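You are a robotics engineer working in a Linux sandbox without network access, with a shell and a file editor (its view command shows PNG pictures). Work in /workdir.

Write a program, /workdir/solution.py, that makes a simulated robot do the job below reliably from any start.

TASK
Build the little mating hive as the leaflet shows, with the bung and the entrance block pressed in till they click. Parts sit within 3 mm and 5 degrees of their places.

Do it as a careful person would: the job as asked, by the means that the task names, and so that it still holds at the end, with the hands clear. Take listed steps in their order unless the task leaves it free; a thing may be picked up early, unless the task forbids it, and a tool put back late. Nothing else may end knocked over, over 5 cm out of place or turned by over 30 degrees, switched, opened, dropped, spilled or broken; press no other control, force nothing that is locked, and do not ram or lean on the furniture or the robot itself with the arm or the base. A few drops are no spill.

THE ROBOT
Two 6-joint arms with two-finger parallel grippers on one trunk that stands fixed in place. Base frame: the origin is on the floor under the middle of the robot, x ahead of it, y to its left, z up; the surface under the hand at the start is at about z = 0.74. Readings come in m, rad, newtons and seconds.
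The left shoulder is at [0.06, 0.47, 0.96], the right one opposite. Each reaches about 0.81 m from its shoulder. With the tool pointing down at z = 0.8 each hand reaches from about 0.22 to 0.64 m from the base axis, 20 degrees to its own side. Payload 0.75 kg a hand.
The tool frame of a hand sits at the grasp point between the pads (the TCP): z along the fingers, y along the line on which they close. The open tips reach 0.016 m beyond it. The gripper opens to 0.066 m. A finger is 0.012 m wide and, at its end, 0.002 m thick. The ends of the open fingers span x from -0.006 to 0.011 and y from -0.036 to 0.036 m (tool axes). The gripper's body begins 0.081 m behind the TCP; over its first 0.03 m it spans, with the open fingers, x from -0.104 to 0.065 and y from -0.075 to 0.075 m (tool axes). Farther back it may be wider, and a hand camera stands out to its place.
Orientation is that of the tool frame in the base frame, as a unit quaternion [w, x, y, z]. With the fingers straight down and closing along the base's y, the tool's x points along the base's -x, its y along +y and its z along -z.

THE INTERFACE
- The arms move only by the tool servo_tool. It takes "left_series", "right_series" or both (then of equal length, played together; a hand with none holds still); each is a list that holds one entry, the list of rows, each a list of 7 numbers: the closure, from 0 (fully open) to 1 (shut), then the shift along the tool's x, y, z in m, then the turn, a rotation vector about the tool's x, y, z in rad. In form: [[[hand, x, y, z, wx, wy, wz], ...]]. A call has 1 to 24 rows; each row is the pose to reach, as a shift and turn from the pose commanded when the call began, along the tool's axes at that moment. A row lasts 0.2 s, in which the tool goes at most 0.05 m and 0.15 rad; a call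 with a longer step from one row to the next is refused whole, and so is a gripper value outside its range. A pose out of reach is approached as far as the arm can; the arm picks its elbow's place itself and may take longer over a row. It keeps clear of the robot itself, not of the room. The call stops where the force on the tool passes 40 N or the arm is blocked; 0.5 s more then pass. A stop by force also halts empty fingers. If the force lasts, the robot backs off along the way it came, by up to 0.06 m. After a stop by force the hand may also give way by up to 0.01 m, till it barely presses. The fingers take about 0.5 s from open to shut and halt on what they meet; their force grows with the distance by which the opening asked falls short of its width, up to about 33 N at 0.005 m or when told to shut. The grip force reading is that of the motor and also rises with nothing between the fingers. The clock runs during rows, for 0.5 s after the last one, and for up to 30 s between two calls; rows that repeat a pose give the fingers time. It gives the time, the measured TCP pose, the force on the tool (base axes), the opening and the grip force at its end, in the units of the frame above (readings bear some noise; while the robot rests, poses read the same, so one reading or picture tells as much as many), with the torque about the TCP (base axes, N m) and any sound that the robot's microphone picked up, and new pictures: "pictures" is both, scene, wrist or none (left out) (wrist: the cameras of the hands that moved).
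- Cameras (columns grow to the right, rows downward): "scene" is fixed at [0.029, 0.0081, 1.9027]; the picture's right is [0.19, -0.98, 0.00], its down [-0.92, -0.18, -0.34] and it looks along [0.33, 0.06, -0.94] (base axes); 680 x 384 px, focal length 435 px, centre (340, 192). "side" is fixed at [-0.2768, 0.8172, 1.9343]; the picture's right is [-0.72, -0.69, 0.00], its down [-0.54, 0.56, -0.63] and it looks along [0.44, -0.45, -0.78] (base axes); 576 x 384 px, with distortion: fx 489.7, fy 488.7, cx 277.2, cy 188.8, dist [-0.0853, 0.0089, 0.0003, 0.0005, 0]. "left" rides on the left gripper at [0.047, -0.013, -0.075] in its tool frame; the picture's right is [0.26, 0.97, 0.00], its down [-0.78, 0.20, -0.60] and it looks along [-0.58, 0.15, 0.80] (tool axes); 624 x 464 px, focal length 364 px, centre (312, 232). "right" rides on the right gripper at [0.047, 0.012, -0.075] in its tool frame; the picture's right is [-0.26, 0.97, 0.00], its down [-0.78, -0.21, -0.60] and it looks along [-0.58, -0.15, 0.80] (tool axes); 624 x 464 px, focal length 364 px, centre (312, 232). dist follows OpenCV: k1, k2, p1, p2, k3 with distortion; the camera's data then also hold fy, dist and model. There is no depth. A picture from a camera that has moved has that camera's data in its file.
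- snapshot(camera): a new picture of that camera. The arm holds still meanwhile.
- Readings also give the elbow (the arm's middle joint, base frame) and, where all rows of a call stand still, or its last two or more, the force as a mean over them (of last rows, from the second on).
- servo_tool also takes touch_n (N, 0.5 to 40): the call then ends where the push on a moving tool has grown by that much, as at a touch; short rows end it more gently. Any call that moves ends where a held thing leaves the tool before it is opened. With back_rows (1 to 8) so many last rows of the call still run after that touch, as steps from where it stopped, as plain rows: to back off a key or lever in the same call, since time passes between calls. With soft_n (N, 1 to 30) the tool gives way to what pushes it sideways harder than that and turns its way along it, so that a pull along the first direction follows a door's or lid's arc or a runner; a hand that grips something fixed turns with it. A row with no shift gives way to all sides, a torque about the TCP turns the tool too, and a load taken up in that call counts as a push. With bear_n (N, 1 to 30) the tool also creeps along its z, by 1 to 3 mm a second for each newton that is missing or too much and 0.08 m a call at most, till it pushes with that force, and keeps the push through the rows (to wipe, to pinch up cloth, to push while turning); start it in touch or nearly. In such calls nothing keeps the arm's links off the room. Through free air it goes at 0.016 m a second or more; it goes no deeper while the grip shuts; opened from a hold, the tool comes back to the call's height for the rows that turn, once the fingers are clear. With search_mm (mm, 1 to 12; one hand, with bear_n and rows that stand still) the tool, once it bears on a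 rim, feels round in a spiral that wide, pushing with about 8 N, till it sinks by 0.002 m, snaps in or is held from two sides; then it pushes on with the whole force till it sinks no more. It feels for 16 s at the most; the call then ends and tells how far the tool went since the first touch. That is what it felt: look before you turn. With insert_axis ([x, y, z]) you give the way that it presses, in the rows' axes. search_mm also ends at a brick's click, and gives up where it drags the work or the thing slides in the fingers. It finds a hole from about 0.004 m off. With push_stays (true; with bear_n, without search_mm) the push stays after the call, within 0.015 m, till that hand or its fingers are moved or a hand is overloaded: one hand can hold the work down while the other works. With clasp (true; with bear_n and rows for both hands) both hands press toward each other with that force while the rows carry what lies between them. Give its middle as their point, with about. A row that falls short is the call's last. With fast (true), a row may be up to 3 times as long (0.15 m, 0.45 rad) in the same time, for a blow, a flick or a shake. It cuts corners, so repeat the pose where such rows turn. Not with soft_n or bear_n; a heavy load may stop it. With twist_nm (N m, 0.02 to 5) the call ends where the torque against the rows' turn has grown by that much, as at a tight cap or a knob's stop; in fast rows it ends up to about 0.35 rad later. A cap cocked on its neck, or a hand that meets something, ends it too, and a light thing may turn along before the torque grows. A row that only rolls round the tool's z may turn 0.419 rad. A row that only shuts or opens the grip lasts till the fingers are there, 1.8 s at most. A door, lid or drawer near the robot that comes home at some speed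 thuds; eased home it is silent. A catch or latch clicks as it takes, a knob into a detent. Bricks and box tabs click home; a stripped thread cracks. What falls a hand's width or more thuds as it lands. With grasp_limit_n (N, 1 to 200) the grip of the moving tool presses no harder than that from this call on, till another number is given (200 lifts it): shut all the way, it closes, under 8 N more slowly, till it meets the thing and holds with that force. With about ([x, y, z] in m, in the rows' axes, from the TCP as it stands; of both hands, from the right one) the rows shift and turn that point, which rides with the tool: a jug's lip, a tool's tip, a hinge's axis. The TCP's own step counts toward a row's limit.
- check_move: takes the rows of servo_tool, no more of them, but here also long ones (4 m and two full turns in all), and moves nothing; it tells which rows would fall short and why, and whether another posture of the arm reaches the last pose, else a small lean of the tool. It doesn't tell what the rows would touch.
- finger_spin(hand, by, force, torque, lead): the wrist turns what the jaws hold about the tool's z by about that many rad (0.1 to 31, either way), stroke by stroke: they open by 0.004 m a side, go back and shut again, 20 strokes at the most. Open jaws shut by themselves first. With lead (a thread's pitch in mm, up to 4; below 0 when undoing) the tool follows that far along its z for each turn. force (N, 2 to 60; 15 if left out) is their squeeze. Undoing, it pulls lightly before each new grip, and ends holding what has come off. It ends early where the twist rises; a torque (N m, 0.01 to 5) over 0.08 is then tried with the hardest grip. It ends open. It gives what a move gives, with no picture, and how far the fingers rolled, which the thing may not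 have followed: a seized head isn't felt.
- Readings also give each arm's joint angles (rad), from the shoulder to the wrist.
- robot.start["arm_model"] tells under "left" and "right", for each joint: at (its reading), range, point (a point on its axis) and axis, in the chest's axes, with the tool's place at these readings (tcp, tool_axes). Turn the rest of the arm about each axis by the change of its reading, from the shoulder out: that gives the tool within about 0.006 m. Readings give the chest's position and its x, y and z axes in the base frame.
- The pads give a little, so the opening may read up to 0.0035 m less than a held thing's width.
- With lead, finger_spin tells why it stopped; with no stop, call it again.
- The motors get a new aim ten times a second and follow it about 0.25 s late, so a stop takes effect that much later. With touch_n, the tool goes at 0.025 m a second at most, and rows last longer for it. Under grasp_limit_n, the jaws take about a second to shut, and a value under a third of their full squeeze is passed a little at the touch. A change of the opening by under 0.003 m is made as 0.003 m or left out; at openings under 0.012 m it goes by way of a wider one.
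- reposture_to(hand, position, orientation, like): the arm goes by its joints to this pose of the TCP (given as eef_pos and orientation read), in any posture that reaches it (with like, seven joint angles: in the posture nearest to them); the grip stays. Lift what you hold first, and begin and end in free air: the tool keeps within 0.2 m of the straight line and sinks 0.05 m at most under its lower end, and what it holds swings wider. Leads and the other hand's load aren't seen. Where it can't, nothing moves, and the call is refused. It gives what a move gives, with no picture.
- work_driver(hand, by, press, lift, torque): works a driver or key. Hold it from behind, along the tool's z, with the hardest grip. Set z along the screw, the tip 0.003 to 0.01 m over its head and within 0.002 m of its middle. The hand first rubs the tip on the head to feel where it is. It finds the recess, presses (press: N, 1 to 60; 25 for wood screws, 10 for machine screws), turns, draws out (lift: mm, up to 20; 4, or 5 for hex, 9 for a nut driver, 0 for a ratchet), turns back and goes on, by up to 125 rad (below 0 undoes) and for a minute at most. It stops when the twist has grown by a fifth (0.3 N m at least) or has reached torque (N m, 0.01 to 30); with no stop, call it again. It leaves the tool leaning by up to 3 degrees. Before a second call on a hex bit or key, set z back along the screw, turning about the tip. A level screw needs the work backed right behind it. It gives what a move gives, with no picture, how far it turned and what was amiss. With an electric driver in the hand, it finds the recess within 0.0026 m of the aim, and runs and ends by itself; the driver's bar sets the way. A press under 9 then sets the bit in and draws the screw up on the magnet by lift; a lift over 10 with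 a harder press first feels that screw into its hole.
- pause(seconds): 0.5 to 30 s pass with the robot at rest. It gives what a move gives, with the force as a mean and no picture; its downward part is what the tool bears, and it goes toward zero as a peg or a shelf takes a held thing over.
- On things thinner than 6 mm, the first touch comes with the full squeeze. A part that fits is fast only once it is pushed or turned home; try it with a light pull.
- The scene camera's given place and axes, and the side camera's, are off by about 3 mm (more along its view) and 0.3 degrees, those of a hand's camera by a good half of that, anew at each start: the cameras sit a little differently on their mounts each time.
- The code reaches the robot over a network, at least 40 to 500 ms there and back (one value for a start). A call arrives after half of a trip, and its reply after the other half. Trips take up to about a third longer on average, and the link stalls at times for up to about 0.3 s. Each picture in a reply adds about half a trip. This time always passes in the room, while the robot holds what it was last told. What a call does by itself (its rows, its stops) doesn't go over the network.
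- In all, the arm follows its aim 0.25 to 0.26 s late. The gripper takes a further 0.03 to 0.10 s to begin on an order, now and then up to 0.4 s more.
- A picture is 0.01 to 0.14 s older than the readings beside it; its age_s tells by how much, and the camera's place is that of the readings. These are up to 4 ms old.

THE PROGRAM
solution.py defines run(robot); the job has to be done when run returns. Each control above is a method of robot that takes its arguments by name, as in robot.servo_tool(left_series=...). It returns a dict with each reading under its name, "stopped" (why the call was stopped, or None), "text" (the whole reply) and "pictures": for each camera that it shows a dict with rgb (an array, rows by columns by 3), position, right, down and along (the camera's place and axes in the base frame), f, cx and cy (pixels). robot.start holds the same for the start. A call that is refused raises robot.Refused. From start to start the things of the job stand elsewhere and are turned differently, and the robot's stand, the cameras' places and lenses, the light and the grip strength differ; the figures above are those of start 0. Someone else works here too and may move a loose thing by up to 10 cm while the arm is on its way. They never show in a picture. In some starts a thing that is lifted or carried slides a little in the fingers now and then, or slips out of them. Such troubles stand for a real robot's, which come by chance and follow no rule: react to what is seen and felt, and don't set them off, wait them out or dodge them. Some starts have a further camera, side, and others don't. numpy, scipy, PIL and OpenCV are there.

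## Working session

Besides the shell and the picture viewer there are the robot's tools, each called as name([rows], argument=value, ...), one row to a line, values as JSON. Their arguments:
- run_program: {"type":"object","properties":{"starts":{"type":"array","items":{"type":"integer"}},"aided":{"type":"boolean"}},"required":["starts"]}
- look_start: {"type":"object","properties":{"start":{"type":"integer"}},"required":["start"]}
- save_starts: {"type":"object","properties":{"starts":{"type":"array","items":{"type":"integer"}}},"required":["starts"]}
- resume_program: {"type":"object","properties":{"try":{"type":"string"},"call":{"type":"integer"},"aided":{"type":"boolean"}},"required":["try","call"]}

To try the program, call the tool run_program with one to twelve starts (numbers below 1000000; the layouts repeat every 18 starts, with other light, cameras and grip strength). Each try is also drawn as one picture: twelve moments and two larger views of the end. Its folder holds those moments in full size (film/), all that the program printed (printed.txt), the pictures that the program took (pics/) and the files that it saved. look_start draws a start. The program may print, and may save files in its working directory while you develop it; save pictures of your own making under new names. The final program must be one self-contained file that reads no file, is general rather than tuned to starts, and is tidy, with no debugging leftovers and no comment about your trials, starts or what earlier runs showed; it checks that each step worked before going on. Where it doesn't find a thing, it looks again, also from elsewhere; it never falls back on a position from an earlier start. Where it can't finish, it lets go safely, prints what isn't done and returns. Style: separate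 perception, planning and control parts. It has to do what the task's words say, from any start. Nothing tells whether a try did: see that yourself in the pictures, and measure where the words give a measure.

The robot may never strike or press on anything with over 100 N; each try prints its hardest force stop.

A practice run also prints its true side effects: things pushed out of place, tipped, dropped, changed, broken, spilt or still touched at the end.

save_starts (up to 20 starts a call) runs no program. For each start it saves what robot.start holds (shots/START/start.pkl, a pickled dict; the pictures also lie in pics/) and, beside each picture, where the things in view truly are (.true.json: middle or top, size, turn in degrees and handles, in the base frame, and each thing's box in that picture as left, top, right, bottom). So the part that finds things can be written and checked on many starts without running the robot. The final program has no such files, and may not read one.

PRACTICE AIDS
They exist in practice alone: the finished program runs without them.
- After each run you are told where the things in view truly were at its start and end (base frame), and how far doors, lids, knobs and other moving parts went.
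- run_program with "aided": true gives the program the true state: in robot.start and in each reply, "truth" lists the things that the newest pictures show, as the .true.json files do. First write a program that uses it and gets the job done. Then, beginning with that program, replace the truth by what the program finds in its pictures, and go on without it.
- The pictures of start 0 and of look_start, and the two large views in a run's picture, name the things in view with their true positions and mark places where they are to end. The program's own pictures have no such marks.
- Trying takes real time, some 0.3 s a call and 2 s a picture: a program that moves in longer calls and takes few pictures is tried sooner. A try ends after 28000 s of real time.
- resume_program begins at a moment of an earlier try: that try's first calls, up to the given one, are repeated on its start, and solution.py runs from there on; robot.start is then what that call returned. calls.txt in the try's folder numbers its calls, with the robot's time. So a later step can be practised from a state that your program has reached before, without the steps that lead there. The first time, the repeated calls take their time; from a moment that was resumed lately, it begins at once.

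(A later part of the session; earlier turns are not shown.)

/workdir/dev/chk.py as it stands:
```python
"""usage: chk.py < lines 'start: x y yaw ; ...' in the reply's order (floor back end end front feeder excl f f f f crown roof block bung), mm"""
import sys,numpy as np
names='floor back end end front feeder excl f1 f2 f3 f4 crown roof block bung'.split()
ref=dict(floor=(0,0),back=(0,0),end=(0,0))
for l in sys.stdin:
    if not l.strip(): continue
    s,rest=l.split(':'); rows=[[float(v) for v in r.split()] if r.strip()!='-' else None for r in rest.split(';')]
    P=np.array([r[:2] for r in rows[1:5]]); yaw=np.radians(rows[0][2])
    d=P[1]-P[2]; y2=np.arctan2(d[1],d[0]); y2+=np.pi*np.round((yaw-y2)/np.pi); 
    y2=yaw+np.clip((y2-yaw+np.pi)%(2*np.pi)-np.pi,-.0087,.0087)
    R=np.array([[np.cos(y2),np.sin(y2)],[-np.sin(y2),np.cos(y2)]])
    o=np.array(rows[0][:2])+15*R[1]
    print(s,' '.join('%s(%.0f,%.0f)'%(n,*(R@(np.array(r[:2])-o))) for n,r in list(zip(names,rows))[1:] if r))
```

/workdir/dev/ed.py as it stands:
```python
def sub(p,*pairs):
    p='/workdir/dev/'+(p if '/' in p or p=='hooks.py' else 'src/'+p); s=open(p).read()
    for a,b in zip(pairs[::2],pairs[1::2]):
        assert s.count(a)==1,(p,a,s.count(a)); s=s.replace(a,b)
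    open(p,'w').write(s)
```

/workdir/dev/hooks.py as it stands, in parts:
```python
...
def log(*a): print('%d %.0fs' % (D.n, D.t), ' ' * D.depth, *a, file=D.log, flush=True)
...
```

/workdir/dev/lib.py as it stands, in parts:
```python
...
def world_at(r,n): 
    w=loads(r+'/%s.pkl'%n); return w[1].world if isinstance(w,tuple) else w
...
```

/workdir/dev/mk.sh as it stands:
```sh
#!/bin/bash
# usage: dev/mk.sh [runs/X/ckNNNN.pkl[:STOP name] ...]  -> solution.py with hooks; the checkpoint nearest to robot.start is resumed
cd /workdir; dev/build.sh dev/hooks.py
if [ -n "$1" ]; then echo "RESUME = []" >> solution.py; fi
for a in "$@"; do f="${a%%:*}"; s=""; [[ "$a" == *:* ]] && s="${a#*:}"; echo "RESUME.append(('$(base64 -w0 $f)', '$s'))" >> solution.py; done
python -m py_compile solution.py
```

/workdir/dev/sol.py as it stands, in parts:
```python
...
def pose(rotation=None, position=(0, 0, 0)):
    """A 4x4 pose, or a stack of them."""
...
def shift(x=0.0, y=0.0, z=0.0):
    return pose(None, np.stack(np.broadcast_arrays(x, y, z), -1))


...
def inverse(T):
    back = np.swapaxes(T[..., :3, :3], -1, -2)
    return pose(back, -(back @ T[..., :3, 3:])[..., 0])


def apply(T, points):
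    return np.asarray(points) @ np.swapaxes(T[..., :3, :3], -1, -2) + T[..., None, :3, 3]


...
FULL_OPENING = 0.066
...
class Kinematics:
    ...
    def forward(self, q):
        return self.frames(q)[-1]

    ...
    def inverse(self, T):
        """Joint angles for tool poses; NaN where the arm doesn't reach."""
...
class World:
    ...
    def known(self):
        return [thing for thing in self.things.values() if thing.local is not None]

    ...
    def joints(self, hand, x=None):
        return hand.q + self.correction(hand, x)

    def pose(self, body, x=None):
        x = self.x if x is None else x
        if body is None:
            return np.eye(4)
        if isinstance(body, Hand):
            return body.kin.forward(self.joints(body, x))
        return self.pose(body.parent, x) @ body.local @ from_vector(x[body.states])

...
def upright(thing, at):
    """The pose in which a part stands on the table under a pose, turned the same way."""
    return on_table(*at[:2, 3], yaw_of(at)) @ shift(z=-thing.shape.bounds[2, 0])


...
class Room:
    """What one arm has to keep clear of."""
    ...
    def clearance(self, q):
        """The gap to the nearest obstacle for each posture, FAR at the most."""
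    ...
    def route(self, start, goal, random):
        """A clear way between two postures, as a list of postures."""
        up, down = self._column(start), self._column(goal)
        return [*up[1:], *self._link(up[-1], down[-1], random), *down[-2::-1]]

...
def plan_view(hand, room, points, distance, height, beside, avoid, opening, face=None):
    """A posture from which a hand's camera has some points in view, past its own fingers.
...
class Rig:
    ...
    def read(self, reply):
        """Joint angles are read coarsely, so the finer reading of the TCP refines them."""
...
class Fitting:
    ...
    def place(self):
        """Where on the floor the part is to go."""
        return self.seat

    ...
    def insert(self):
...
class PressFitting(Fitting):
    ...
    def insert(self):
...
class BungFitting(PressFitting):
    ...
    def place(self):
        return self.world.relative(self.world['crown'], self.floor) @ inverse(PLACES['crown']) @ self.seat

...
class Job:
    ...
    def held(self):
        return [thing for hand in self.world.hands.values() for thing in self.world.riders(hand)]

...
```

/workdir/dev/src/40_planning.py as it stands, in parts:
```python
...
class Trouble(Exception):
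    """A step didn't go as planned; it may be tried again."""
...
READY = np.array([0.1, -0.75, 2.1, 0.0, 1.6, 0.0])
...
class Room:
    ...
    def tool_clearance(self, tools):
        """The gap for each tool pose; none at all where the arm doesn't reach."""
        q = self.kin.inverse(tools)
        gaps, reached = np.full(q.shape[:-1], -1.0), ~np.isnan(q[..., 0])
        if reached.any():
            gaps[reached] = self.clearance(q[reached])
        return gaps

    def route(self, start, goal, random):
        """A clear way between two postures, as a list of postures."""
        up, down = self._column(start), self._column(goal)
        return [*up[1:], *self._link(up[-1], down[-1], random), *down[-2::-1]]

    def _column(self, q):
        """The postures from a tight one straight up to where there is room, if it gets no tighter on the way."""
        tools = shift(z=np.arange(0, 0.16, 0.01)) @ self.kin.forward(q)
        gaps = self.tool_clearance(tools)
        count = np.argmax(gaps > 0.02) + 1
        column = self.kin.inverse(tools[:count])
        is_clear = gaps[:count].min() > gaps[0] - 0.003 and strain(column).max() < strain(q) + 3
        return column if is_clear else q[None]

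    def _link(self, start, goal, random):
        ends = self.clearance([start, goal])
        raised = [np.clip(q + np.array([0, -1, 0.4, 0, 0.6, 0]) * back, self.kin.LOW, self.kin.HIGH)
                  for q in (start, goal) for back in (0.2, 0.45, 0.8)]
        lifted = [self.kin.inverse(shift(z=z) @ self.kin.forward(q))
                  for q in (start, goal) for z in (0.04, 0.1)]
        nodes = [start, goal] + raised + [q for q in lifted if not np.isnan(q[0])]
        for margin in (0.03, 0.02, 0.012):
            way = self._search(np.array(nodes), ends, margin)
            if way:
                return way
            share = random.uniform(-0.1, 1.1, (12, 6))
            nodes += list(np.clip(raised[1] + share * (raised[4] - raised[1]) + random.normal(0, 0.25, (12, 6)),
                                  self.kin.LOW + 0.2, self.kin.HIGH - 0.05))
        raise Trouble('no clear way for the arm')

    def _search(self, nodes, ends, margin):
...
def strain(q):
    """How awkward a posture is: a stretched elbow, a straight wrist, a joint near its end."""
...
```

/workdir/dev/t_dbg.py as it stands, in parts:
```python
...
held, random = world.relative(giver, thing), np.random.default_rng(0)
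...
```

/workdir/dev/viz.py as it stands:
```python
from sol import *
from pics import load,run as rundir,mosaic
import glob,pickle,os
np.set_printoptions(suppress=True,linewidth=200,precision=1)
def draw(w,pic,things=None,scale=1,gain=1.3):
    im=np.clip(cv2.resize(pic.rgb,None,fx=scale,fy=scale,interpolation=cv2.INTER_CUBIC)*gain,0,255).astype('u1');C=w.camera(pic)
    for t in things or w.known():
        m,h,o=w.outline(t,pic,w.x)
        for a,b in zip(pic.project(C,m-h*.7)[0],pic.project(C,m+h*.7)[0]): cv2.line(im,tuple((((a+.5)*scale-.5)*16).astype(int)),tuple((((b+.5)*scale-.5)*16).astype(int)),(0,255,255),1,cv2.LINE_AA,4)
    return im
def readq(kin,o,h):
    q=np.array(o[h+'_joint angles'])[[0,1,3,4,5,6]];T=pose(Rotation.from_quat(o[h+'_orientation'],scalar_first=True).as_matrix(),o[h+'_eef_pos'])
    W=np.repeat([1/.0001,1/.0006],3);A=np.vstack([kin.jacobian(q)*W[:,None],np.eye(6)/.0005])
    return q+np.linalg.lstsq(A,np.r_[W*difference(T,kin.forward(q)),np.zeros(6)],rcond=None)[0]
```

```bash
cd /workdir; sed -n '/def clear_for/,/def survey/p;/def view_thing/,/def locate/p;/def glance/,/def group/p' dev/src/60_lookout.py; sed -n '/def travel/,/def settle/p' dev/src/50_control.py; sed -n '/^def plan_view/,$p' dev/src/45_plans.py; grep -n "^READY\|^PARKED" dev/src/*.py
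```

```text
    def glance(self):
        """Follows up the things that the scene camera shows to have been moved."""
        world, survey = self.world, self.survey()
        for thing in world.lying():
            if self.in_sight(thing, survey.camera[:3, 3]) and not world.is_toppled(thing):
                here = world.pose(thing)
                score, at = self.detect(survey, thing, here)
                swing = abs(np.sin(yaw_of(at) - yaw_of(here))) * thing.shape.bounds[0, 1] * (thing.kind != 'bung')
                away = np.linalg.norm((at - here)[:2, 3])
                if score > self.SURE and away + swing > 0.025:
                    if away < 0.025 or score > self.detect(survey, thing, here, 0.02)[0] + 0.12:
                        at = max(self.either_way(thing, at), key=lambda guess: guess[:3, 0] @ here[:3, 0])
                        world.put(thing, None, at, LYING)

    def group(self, thing):
    def view_thing(self, arm, thing, avoid=()):
        points = apply(self.world.pose(thing), thing.shape.corners)
        points = points.mean(0) + 0.7 * (points - points.mean(0))
        self.view(arm, points, 0.2 + 0.3 * np.ptp(thing.shape.bounds[0]), avoid=avoid)

    def clear_for(self, arm):
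    def clear_for(self, arm):
        """Gets the other arm out of the way of one that is to work on the table."""
        """Gets the other arm out of the way of one that is to work on the table."""
        other = self.rig.arms[self.world.other(arm.hand).name]
        other = self.rig.arms[self.world.other(arm.hand).name]
        if other.pose[1, 3] * other.kin.sign > -0.2:
        if other.pose[1, 3] * other.kin.sign > -0.2:
            other.travel(READY)
            other.travel(READY)


    def sight(self, thing, arm=None, tried=None):
    def sight(self, thing, arm=None, tried=None):
        """Looks at a thing with a hand's camera, from several places if need be. Tells whether it is there."""
        """Looks at a thing with a hand's camera, from several places if need be. Tells whether it is there."""
        world, tried = self.world, [] if tried is None else tried
        world, tried = self.world, [] if tried is None else tried
        if arm is None:
        if arm is None:
            arm = self.nearest_arm(world.pose(thing)[:3, 3])
            arm = self.nearest_arm(world.pose(thing)[:3, 3])
        self.clear_for(arm)
        self.clear_for(arm)
        for _ in range(3):
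        for _ in range(3):
            self.view_thing(arm, thing, tried)
            self.view_thing(arm, thing, tried)
            tried.append(arm.q)
            tried.append(arm.q)
            pictures = [self.rig.picture(arm.hand.name)]
            pictures = [self.rig.picture(arm.hand.name)]
            if self.confirm(thing, pictures):
            if self.confirm(thing, pictures):
                guesses = self.either_way(thing, world.pose(thing))
                guesses = self.either_way(thing, world.pose(thing))
                if thing.parent is None and len(guesses) > 1 and not world.is_toppled(thing):
                if thing.parent is None and len(guesses) > 1 and not world.is_toppled(thing):
                    world.search(self.group(thing), pictures, None, guesses, 0.3 * LYING)
                    world.search(self.group(thing), pictures, None, guesses, 0.3 * LYING)
                return True
                return True
        return False
        return False


    def check_roll(self, wall, place, arm):
    def check_roll(self, wall, place, arm):
        """Notes if an end wall stands on its side in the hive: it is just a little wider than high."""
        """Notes if an end wall stands on its side in the hive: it is just a little wider than high."""
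        world, guesses = self.world, [place, place @ mm(z=51) @ turn(1, np.pi / 2) @ mm(z=-50)]
        world, guesses = self.world, [place, place @ mm(z=51) @ turn(1, np.pi / 2) @ mm(z=-50)]
        lead, views = 0.0, []
        lead, views = 0.0, []
        while len(views) < 4 and -2 < lead < 6:
        while len(views) < 4 and -2 < lead < 6:
            if views:
            if views:
                self.view_thing(arm, wall, views)
                self.view_thing(arm, wall, views)
            views.append(arm.q)
            views.append(arm.q)
            group, pictures = self.group(wall), [self.rig.picture(name) for name in HANDS]
            group, pictures = self.group(wall), [self.rig.picture(name) for name in HANDS]
            fits = np.array([world.trial(group, pictures, wall.parent, guess, SNUG, inverse(guess) @ place)[0]
            fits = np.array([world.trial(group, pictures, wall.parent, guess, SNUG, inverse(guess) @ place)[0]
                             for guess in guesses])
                             for guess in guesses])
            lead += (fits[1] - fits[0]) * fits.all()
            lead += (fits[1] - fits[0]) * fits.all()
        if lead > 3:
        if lead > 3:
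            world.put(wall, wall.parent, guesses[1], SEATED, wall.shape.middle)
            world.put(wall, wall.parent, guesses[1], SEATED, wall.shape.middle)


    def locate(self, thing, arm=None):
    def locate(self, thing, arm=None):
        """Makes sure of a thing's place; if it has gone from there, searches for it."""
        if not self.sight(thing, arm):
            base = self.world.base(thing)
            if self.world.is_toppled(thing) or base is not thing and self.sight(base, arm):
                self.world.forget(thing)
            else:
                self.hunt(base)
            raise Trouble(f'the {thing.name} was not where it had been')

    def hunt(self, thing):
        """Searches the whole table for a thing: with the scene camera, then with the hands' cameras."""
        world, last, ruled_out = self.world, self.world.pose(thing), []
        self.park()
        spots = sorted(([0.42, y, TABLE] for y in (-0.3, -0.05, 0.2, 0.48)), key=lambda p: abs(p[1] - last[1, 3]))
        for spot in [None] + spots:
            camera = 'scene'
            if spot:
                camera = 'left' if spot[1] > 0 else 'right'
                self.clear_for(self.rig.arms[camera])
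                self.view(self.rig.arms[camera], np.array([spot]), 0.36, 1.3)
            survey = self.survey(camera)
            for around in [last] + [None] * (1 if spot else 3):
                score, at = self.detect(survey, thing, around, ruled_out=ruled_out)
                if score > self.LIKELY:
                    world.put(thing, None, at, LYING)
                    if self.sight(thing):
                        return
                    ruled_out.append(at)
        world.put(thing, None, last, LYING)
        raise Trouble(f'the {thing.name} cannot be found')

    def find_fallen(self, thing):
        """Looks for a part that has got away: in the stand or hive that it was over, under there, then farther off."""
        world, last = self.world, thing.last_seen
        under = np.r_[(last @ thing.shape.middle)[:2, 3], TABLE + 0.02]
        around = np.clip(under + 0.17 * np.c_[CORNERS, np.zeros(4)], (0.3, -0.5, 0), (0.65, 0.65, 1))
        is_found = False
        try:
            is_found = (self.find_seated(thing, last) or self.find_tumbled(thing, last, under, 4)
                        or self.find_standing(thing, last)
                        or any(self.find_tumbled(thing, last, spot, 2) for spot in around))
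        finally:
            if not is_found:
                world.forget(thing)
                thing.last_seen = last
        if not is_found:
            raise Trouble(f'the {thing.name} cannot be found')

    def find_standing(self, thing, last):
        if thing.kind != 'excluder':
            with contextlib.suppress(Trouble):
                self.world.put(thing, None, upright(thing, last), LYING)
                self.hunt(thing)
                return can_rest(self.world, thing, self.world.pose(thing), 0.004)
        return False

    def find_seated(self, thing, last):
        world = self.world
        for name, seat in [('floor', PLACES[thing.name])] + [SLOTS[name] for name in SLOTS if name == thing.name]:
            over = inverse(world.pose(world[name])) @ last
            if np.linalg.norm((over - seat)[:2, 3]) < 0.04:
                world.forget(thing)
                world.doubt(world[name], 0.5 * LYING)
                if self.sight(world[name]):
                    world.put(thing, world[name], shift(*over[:2, 3], seat[2, 3]) @ turn(2, yaw_of(over)), ASKEW)
                    arm = self.nearest_arm(last[:3, 3])
                    if self.sight(thing, arm) and world.fit([thing], [self.rig.picture(arm.hand.name)], 0.76):
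                        return True
        return False

    def find_tumbled(self, thing, last, spot, looks):
        """Searches the table around a spot for a part, however it may lie."""
        world, middle, arm, aim, tried = self.world, thing.shape.middle, self.nearest_arm(spot), spot, []
        self.clear_for(arm)
        for _ in range(looks):
            world.forget(thing)
            self.view(arm, aim + 0.07 * np.c_[CORNERS + [(0, 0)], np.zeros(5)], 0.3, 1.3, avoid=tried)
            tried.append(arm.q)
            pictures = [self.rig.picture(arm.hand.name)]
            survey = Survey(pictures[0], world.camera(pictures[0]))
            guesses, odds = tumbled_guesses(world, thing, survey, spot), lambda: fall_odds(world, thing, survey, last)
            aim = (guesses[0] @ middle)[:3, 3] if guesses and aim is spot else spot
            if world.search([thing], pictures, None, guesses, TUMBLED, middle, odds):
                views = [arm.q]
                is_seen = all(self.sight(thing, arm, views) for _ in range(2))
                if is_seen and can_rest(world, thing, world.pose(thing), 0.004):
                    if not world.is_toppled(thing):
                        world.put(thing, None, upright(thing, world.pose(thing)), 0.5 * LYING)
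                    return True
        return False


    def travel(self, goal):
        """Goes to a posture by a clear way."""
        if not self.aim_known and strain(self.q) < 3:
            self.start_afresh()
            self.aim_known = self.rig.aim_outright(self)
        opening = max(self.hand.opening, FULL_OPENING * (1 - self.closure))
        self.follow(Room(self.world, self.hand, opening=opening).route(self.q, goal, self.world.random), rest=2)

    def withdraw(self, posture):
        """Goes to a posture of rest, unless it is there."""
        if np.abs(self.q - posture).max() > 0.2:
            self.travel(posture)

    def error(self, goal, point=np.eye(4)):
        """How far a frame that rides with the tool is from where the tool's goal puts it."""
        return difference(goal @ point, self.pose @ point)

    def settle(self, goal, within=0.001, point=np.eye(4), tries=5):
def plan_view(hand, room, points, distance, height, beside, avoid, opening, face=None):
    """A posture from which a hand's camera has some points in view, past its own fingers.

    distance and height (the angle over the table) are those wished for; `beside` is a
    posture to keep near, `avoid` are postures that have been tried, and `face` is the
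    normal of a board that should not be seen edge on.
    """
    far, rise, around, roll, nod = (a.ravel() for a in np.meshgrid(
        distance * np.array([1, 1.25, 1.55]), np.radians([28, 38, 50, 62, 76]),
        np.radians(np.arange(0, 360, 15)), np.radians(np.arange(0, 360, 30)), [-0.12, -0.3]))
    cameras = (shift(*points.mean(0)) @ turn(2, around) @ turn(1, np.pi / 2 - rise) @ shift(z=far)
               @ turn(0, np.pi) @ turn(2, roll) @ turn(0, nod))
    tools = cameras @ inverse(hand.camera)
    q = hand.kin.inverse(tools)
    seen = hand.sees(apply(inverse(tools), points).reshape(-1, 3), opening).reshape(len(q), -1)
    cost = (strain(q) + 2 * (far / distance - 1) + 2 * (rise - height) ** 2 + 0.1 * q[:, 3] ** 2 - nod
            + 3 * (1 - seen.mean(1)) + 1.5 * np.linalg.norm((q - beside) * JOINT_REACH, axis=1))
    if face is not None:
        cost += 6 * np.maximum(0.55 - np.abs((cameras[:, :3, 3] - points.mean(0)) @ face) / far, 0)
    for tried in avoid:
        cost += 3 * (np.linalg.norm(cameras[:, :3, 3] - (hand.kin.forward(tried) @ hand.camera)[:3, 3],
                                    axis=1) < 0.1)
    order = [k for k, in cheapest(np.nan_to_num(cost, nan=np.inf, posinf=np.inf), 1500)]
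    for some in np.array_split(order, 75):
        clear = some[room.clearance(q[some]) > 0.032] if len(some) else []
        if len(clear):
            return q[clear[0]]
    raise Trouble(f'the {hand.name} camera finds no place to look from')


dev/src/40_planning.py:11:PARKED = np.array([-0.9, -0.6, 2.2, 0.0, 1.5, 0.0])
dev/src/40_planning.py:12:READY = np.array([0.1, -0.75, 2.1, 0.0, 1.6, 0.0])
```

```bash
cd /workdir/dev; cat > t_rt.py <<'EOF'
from lib import *
np.set_printoptions(precision=2, suppress=True)
for ck in ('ck0134','ck0136','ck0140'):
    w = world_at('/workdir/runs/053_start69', ck)
    L,R = w.hands['left'], w.hands['right']
    print(ck,'L',L.q,w.pose(L)[:3,3],'R',R.q,w.pose(R)[:3,3])
    t=w['bung'];points = apply(w.pose(t), t.shape.corners)
    room=Room(w,L,opening=FULL_OPENING)
    q=plan_view(L,room,points,.2+.3*.03,1.0,L.q,(),FULL_OPENING)
    print(' goal',q,L.kin.forward(q)[:3,3],'clear',1e3*room.clearance([L.q,q]))
    print(' line',1e3*room.clearance(np.linspace(L.q,q,15)))
    try: print(len(room.route(L.q,q,np.random.default_rng(0))))
    except Trouble as e: print(e)
    r2=Room(w,L,opening=FULL_OPENING,other_arm=False);print(' line w/o arm',1e3*r2.clearance(np.linspace(L.q,q,15)))
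EOF
python t_rt.py; grep -h "no clear way" ../runs/0[2-5]*/printed.txt | wc -l;  grep -l "no clear way" ../runs/0[2-5]*/printed.txt
```

```text
ck0134 L [ 0.1  -0.76  2.1   0.05  1.59 -0.  ] [0.23 0.45 1.09] R [ 1.15  1.13  0.74 -0.22  2.   -0.41] [ 0.28 -0.07  0.8 ]
13
../runs/026_start16/printed.txt
../runs/027_start19/printed.txt
../runs/027_start21/printed.txt
../runs/027_start24/printed.txt
../runs/028_start19/printed.txt
../runs/029_start25/printed.txt
../runs/029_start42/printed.txt
../runs/030_start53/printed.txt
../runs/030_start55/printed.txt
../runs/030_start56/printed.txt
../runs/053_start69/printed.txtTraceback (most recent call last):
  File "/workdir/dev/t_rt.py", line 9, in <module>
    q=plan_view(L,room,points,.2+.3*.03,1.0,L.q,(),FULL_OPENING)
  File "/workdir/dev/sol.py", line 1606, in plan_view
    raise Trouble(f'the {hand.name} camera finds no place to look from')
sol.Trouble: the left camera finds no place to look from
```

```bash
cd /workdir/dev; cat > t_rt.py <<'EOF'
from lib import *
np.set_printoptions(precision=2, suppress=True, linewidth=200)
for ck in ('ck0134','ck0136','ck0140'):
    w = world_at('/workdir/runs/053_start69', ck)
    L,R = w.hands['left'], w.hands['right']
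    q0=w.joints(R)
    print(ck,'R',q0,w.pose(R)[:3,3],w.pose(R)[:3,2],R.opening)
    room=Room(w,R)
    print(' clear',1e3*room.clearance([q0,READY]))
    tools = shift(z=np.arange(0, 0.16, 0.01)) @ R.kin.forward(q0)
    print(' col',1e3*room.tool_clearance(tools), strain(R.kin.inverse(tools)), strain(q0), len(room._column(q0)))
    print(' inv',R.kin.inverse(tools[0]))
    names=['robot','keep']+[t.name for t in w.known()]
    obs=room.obstacles
    for n,o in zip(names,obs):
        room.obstacles=[o]; g=room.clearance(q0)[0]
        if g<.03: print('   ',n,g*1e3)
    room.obstacles=obs
    for s in range(3):
        try: print(len(room.route(q0,READY,np.random.default_rng(s))))
        except Trouble as e: print(e)
EOF
python t_rt.py; sed -n '/^def strain/,$p' src/40_planning.py
```

```text
ck0134 R [ 1.18  1.14  0.73 -0.3   1.97 -0.41] [ 0.28 -0.07  0.8 ] [ 0.01 -0.69 -0.72] 0.0399
 clear [ 5.59 50.  ]
 col [    5.59     5.59     5.59     5.59     5.58     5.58     5.58 -1000.   -1000.   -1000.   -1000.   -1000.   -1000.   -1000.   -1000.   -1000.  ] [1.95 1.99 2.08 2.22 2.4  2.64 2.95  inf  inf  inf  inf  inf  inf  inf  inf  inf] 1.9516386349790904 1
 inv [ 1.18  1.14  0.73 -0.3   1.97 -0.41]
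    robot 11.288588896383068
    floor 5.592582747553227
no clear way for the arm
no clear way for the arm
no clear way for the arm
ck0136 R [ 1.19  1.14  0.72 -0.3   1.98 -0.41] [ 0.28 -0.07  0.8 ] [ 0.01 -0.69 -0.72] 0.0501
 clear [ 6.55 50.  ]
 col [    6.55     6.55     6.54     6.54     6.54     6.54     6.54 -1000.   -1000.   -1000.   -1000.   -1000.   -1000.   -1000.   -1000.   -1000.  ] [2.08 2.12 2.21 2.36 2.55 2.81 3.13  inf  inf  inf  inf  inf  inf  inf  inf  inf] 2.077391387276252 1
 inv [ 1.19  1.14  0.72 -0.3   1.98 -0.41]
    robot 11.126877401913093
    floor 6.547155403042376
no clear way for the arm
no clear way for the arm
no clear way for the arm
ck0140 R [ 1.19  1.15  0.72 -0.3   1.98 -0.42] [ 0.28 -0.07  0.8 ] [ 0.01 -0.69 -0.72] 0.06
 clear [ 6.86 50.  ]
 col [    6.86     6.86     6.86     6.86     6.86     6.85     6.85 -1000.   -1000.   -1000.   -1000.   -1000.   -1000.   -1000.   -1000.   -1000.  ] [2.18 2.22 2.32 2.46 2.66 2.92 3.26  inf  inf  inf  inf  inf  inf  inf  inf  inf] 2.1787351473084526 1
 inv [ 1.19  1.15  0.72 -0.3   1.98 -0.42]
    robot 11.13767172988056
    floor 6.863832666279657
no clear way for the arm
no clear way for the arm
no clear way for the arm
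def strain(q):
    """How awkward a posture is: a stretched elbow, a straight wrist, a joint near its end."""
    cost = (6 * np.maximum(1.25 - q[..., 2], 0) ** 2 + 40 * np.maximum(0.8 - q[..., 2], 0) ** 2
            + 30 * np.maximum(0.45 - q[..., 4], 0) ** 2 + 30 * np.maximum(q[..., 4] - 1.9, 0) ** 2
            + 30 * np.maximum(q[..., 2] - 2.7, 0) ** 2 + 30 * np.maximum(np.abs(q[..., 5]) - 2.6, 0) ** 2
            + np.maximum(np.abs(q[..., 3]) - 1.3, 0) ** 2)
    return np.where(np.isnan(cost), np.inf, cost)
```

```bash
cd /workdir/dev; cat > e_tmp.py <<'EOF'
from ed import sub
sub('40_planning.py', '''        """A clear way between two postures, as a list of postures."""
        up, down = self._column(start), self._column(goal)
        return [*up[1:], *self._link(up[-1], down[-1], random), *down[-2::-1]]

    def _column(self, q):
        """The postures from a tight one straight up to where there is room, if it gets no tighter on the way."""
        tools = shift(z=np.arange(0, 0.16, 0.01)) @ self.kin.forward(q)
        gaps = self.tool_clearance(tools)
        count = np.argmax(gaps > 0.02) + 1
        column = self.kin.inverse(tools[:count])
        is_clear = gaps[:count].min() > gaps[0] - 0.003 and strain(column).max() < strain(q) + 3
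        return column if is_clear else q[None]

    def _link(self, start, goal, random):
''', '''        """A clear way between two postures, as a list of postures. Tight places are left upward, or on a slant."""
        for headings in ([(0, 0, 1)], list(itertools.product((-0.5, 0, 0.5), (-0.5, 0, 0.5), [0.8]))):
            up, down = self._column(start, headings), self._column(goal, headings)
            way = self._link(up[-1], down[-1], random)
            if way:
                return [*up[1:], *way, *down[-2::-1]]
        raise Trouble('no clear way for the arm')

    def _column(self, q, headings):
        """The postures from a tight one straight to where there is room, by a way that gets no tighter."""
        columns = []
        for heading in headings:
            tools = shift(*np.outer(heading, np.arange(0, 0.16, 0.01))) @ self.kin.forward(q)
            gaps = self.tool_clearance(tools)
            count = np.argmax(gaps > 0.02) + 1
            column = self.kin.inverse(tools[:count])
            if count > 1 and gaps[:count].min() > gaps[0] - 0.003 and strain(column).max() < strain(q) + 3:
                columns.append(column)
        return min(columns, key=len, default=q[None])

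    def _link(self, start, goal, random):
        """The postures by way of which straight joint moves lead from one to another, if there are any."""
''', '''                                  self.kin.LOW + 0.2, self.kin.HIGH - 0.05))
        raise Trouble('no clear way for the arm')
''', '''                                  self.kin.LOW + 0.2, self.kin.HIGH - 0.05))
        return None
''')
EOF
python e_tmp.py; ./build.sh; sed -i 's/len(room._column(q0))/0/' t_rt.py; time python t_rt.py | grep -v "col\|inv"; cat > t_rt2.py <<'EOF'
from lib import *
import time
for r in ('030_start53','030_start55','030_start56','029_start42','029_start25'):
    r='/workdir/runs/'+r
    L=open(r+'/log.txt').read().split('\n')
    for k,l in enumerate(L):
        if 'no clear way' in l: print(r[-11:], [x[:70] for x in L[k-2:k+1]])
EOF
python t_rt2.py
```

```text
ck0134 R [ 1.18  1.14  0.73 -0.3   1.97 -0.41] [ 0.28 -0.07  0.8 ] [ 0.01 -0.69 -0.72] 0.0399
 clear [ 5.59 50.  ]
    robot 11.288588896383068
    floor 5.592582747553227
6
6
6
ck0136 R [ 1.19  1.14  0.72 -0.3   1.98 -0.41] [ 0.28 -0.07  0.8 ] [ 0.01 -0.69 -0.72] 0.0501
 clear [ 6.55 50.  ]
    robot 11.126877401913093
    floor 6.547155403042376
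5
5
5
ck0140 R [ 1.19  1.15  0.72 -0.3   1.98 -0.42] [ 0.28 -0.07  0.8 ] [ 0.01 -0.69 -0.72] 0.06
 clear [ 6.86 50.  ]
    robot 11.13767172988056
    floor 6.863832666279657
10
10
10
030_start53 ['395 721s    fit feeder [395] 0.94 chi 3/6 fe0.94x87 ', '395 721s    held moved [ -2.2  -0.5  -3.3 -23.2  -0.8   2.1] w 5.0', '397 730s   TROUBLE in build no clear way for the arm']
030_start55 ['324 577s    fit feeder [324] 0.96 chi 1/6 fe0.96x104 ', '324 577s    held moved [ 0.8  0.2 -0.8  2.3  2.2  3.1] w 4.9', '326 584s   TROUBLE in build no clear way for the arm']
030_start56 ['79 176s     fit bung [79] 0.95 chi 1/5 bu0.95x34 ', '79 176s    set_down left bung', '79 176s     TROUBLE in set_down no clear way for the arm']
029_start42 ['858 1462s    fit bung [858] 0.92 chi 2/5 bu0.92x34 ', '858 1462s    held moved [-1.6 -0.2  0.2  1.  -1.2 -0.7] w 30.2', '860 1473s   TROUBLE in build no clear way for the arm']
029_start25 ['328 526s    fit feeder [328] 0.94 chi 1/6 fe0.94x81 ', '328 526s    held moved [ -0.8  -0.    0.6   3.2 -14.2  -0.9] w 5.0', '330 533s   TROUBLE in build no clear way for the arm']
real	0m6.651s
user	0m6.764s
sys	0m0.084s
```

```bash
cd /workdir/dev; cat > e_tmp.py <<'EOF'
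import ast, glob
DOCS = {
 ('Lens', None): "A pinhole camera's way of drawing points.",
 ('Picture', None): "A picture and the place that its camera is said to have.",
 ('World', 'hidden'): "Which points the things and the hands hide from an eye.",
 ('Floorplan', 'work_cost'): "For each pose of the floor, how hard it is for both arms to work on it there.",
 ('Lookout', 'first_survey'): "Finds every thing and the table's edges, and learns how far the arms are out of true.",
 ('Lookout', 'find_standing'): "Searches the whole table for a part that may have landed upright.",
 ('Lookout', 'find_seated'): "Looks whether a part has dropped into the place in the hive or stand that it was over.",
 ('Handling', 'shut_on'): "Shuts the fingers and checks that they hold the width expected.",
 ('Handling', 'set_down'): "Stands a held part on the table.",
 ('Fitting', 'look'): "Finds the hive and the held part afresh.",
 ('Fitting', 'bring_over'): "Takes the part to where the fitting begins, and checks how it is held.",
 ('Fitting', 'insert'): "Takes the part past each rim and down to its place.",
 ('PressFitting', 'insert'): "Starts the part in its hole and presses, a second time if there is no click.",
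 ('PressFitting', 'fit'): "Presses the part home: in the fingers, or with their tips if it has been let go in its hole.",
 ('BungFitting', None): "Presses the bung down into the crown board's hole.",
 ('BlockFitting', 'set_brace'): "Sets the right hand's shut fingertips against the back wall.",
 ('Job', 'attempt'): "Does a step, clearing up and trying again after trouble.",
 ('Job', 'work'): "Surveys the table, draws the floor to its station, and fits the first part that is not in its place, over and over.",
}
DOCS[('Job','work')] = "Brings the floor to its station, then always fits the first part that is not in its place."
for f in sorted(glob.glob('src/*.py')):
    src = open(f).read(); lines = src.split('\n'); ins = []
    for c in ast.parse(src).body:
        if isinstance(c, ast.ClassDef):
            for node, key in [(c, (c.name, None))] + [(m, (c.name, m.name)) for m in c.body if isinstance(m, ast.FunctionDef)]:
                if key in DOCS and not ast.get_docstring(node):
                    first = node.body[0]; ln = min([first.lineno] + [d.lineno for d in getattr(first, 'decorator_list', [])])
                    ins.append((ln - 1, ' ' * first.col_offset + '"""%s"""' % DOCS.pop(key) + ('\n' if key[1] is None else '')))
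    for ln, text in sorted(ins, reverse=True): lines.insert(ln, text)
    open(f, 'w').write('\n'.join(lines))
print(DOCS)
EOF
python e_tmp.py; ./build.sh; sed -n '/    def hidden(self/,/^$/p' src/30_perception.py; awk 'length>120 {print FILENAME": "FNR}' src/*.py; cd ..; dev/mk.sh; rm -rf dev/src_053; cp -r dev/src dev/src_053
```

```text
{}
    def hidden(self, eye, points, x):
        """Which points the things and the hands hide from an eye."""
        hidden = crosses_boxes(eye, points - eye, ROBOT_BOXES[:1])
        for body in self.known() + list(self.hands.values()):
            back = inverse(self.pose(body, x))
            start = apply(back, [eye])[0]
            rays = apply(back, points) - start
            if isinstance(body, Hand):
                hidden |= body.hides(start, rays, body.opening)
                continue
            near = ~hidden & crosses_boxes(start, rays, body.shape.bounds[None] + [-0.002, 0.002])
            if near.any():
                hidden[near] = (crosses_boxes(start, rays[near], body.shape.solids + [8e-5, -8e-5])
                                | crosses_rounds(start, rays[near], body.shape.rounds))
        return hidden
```

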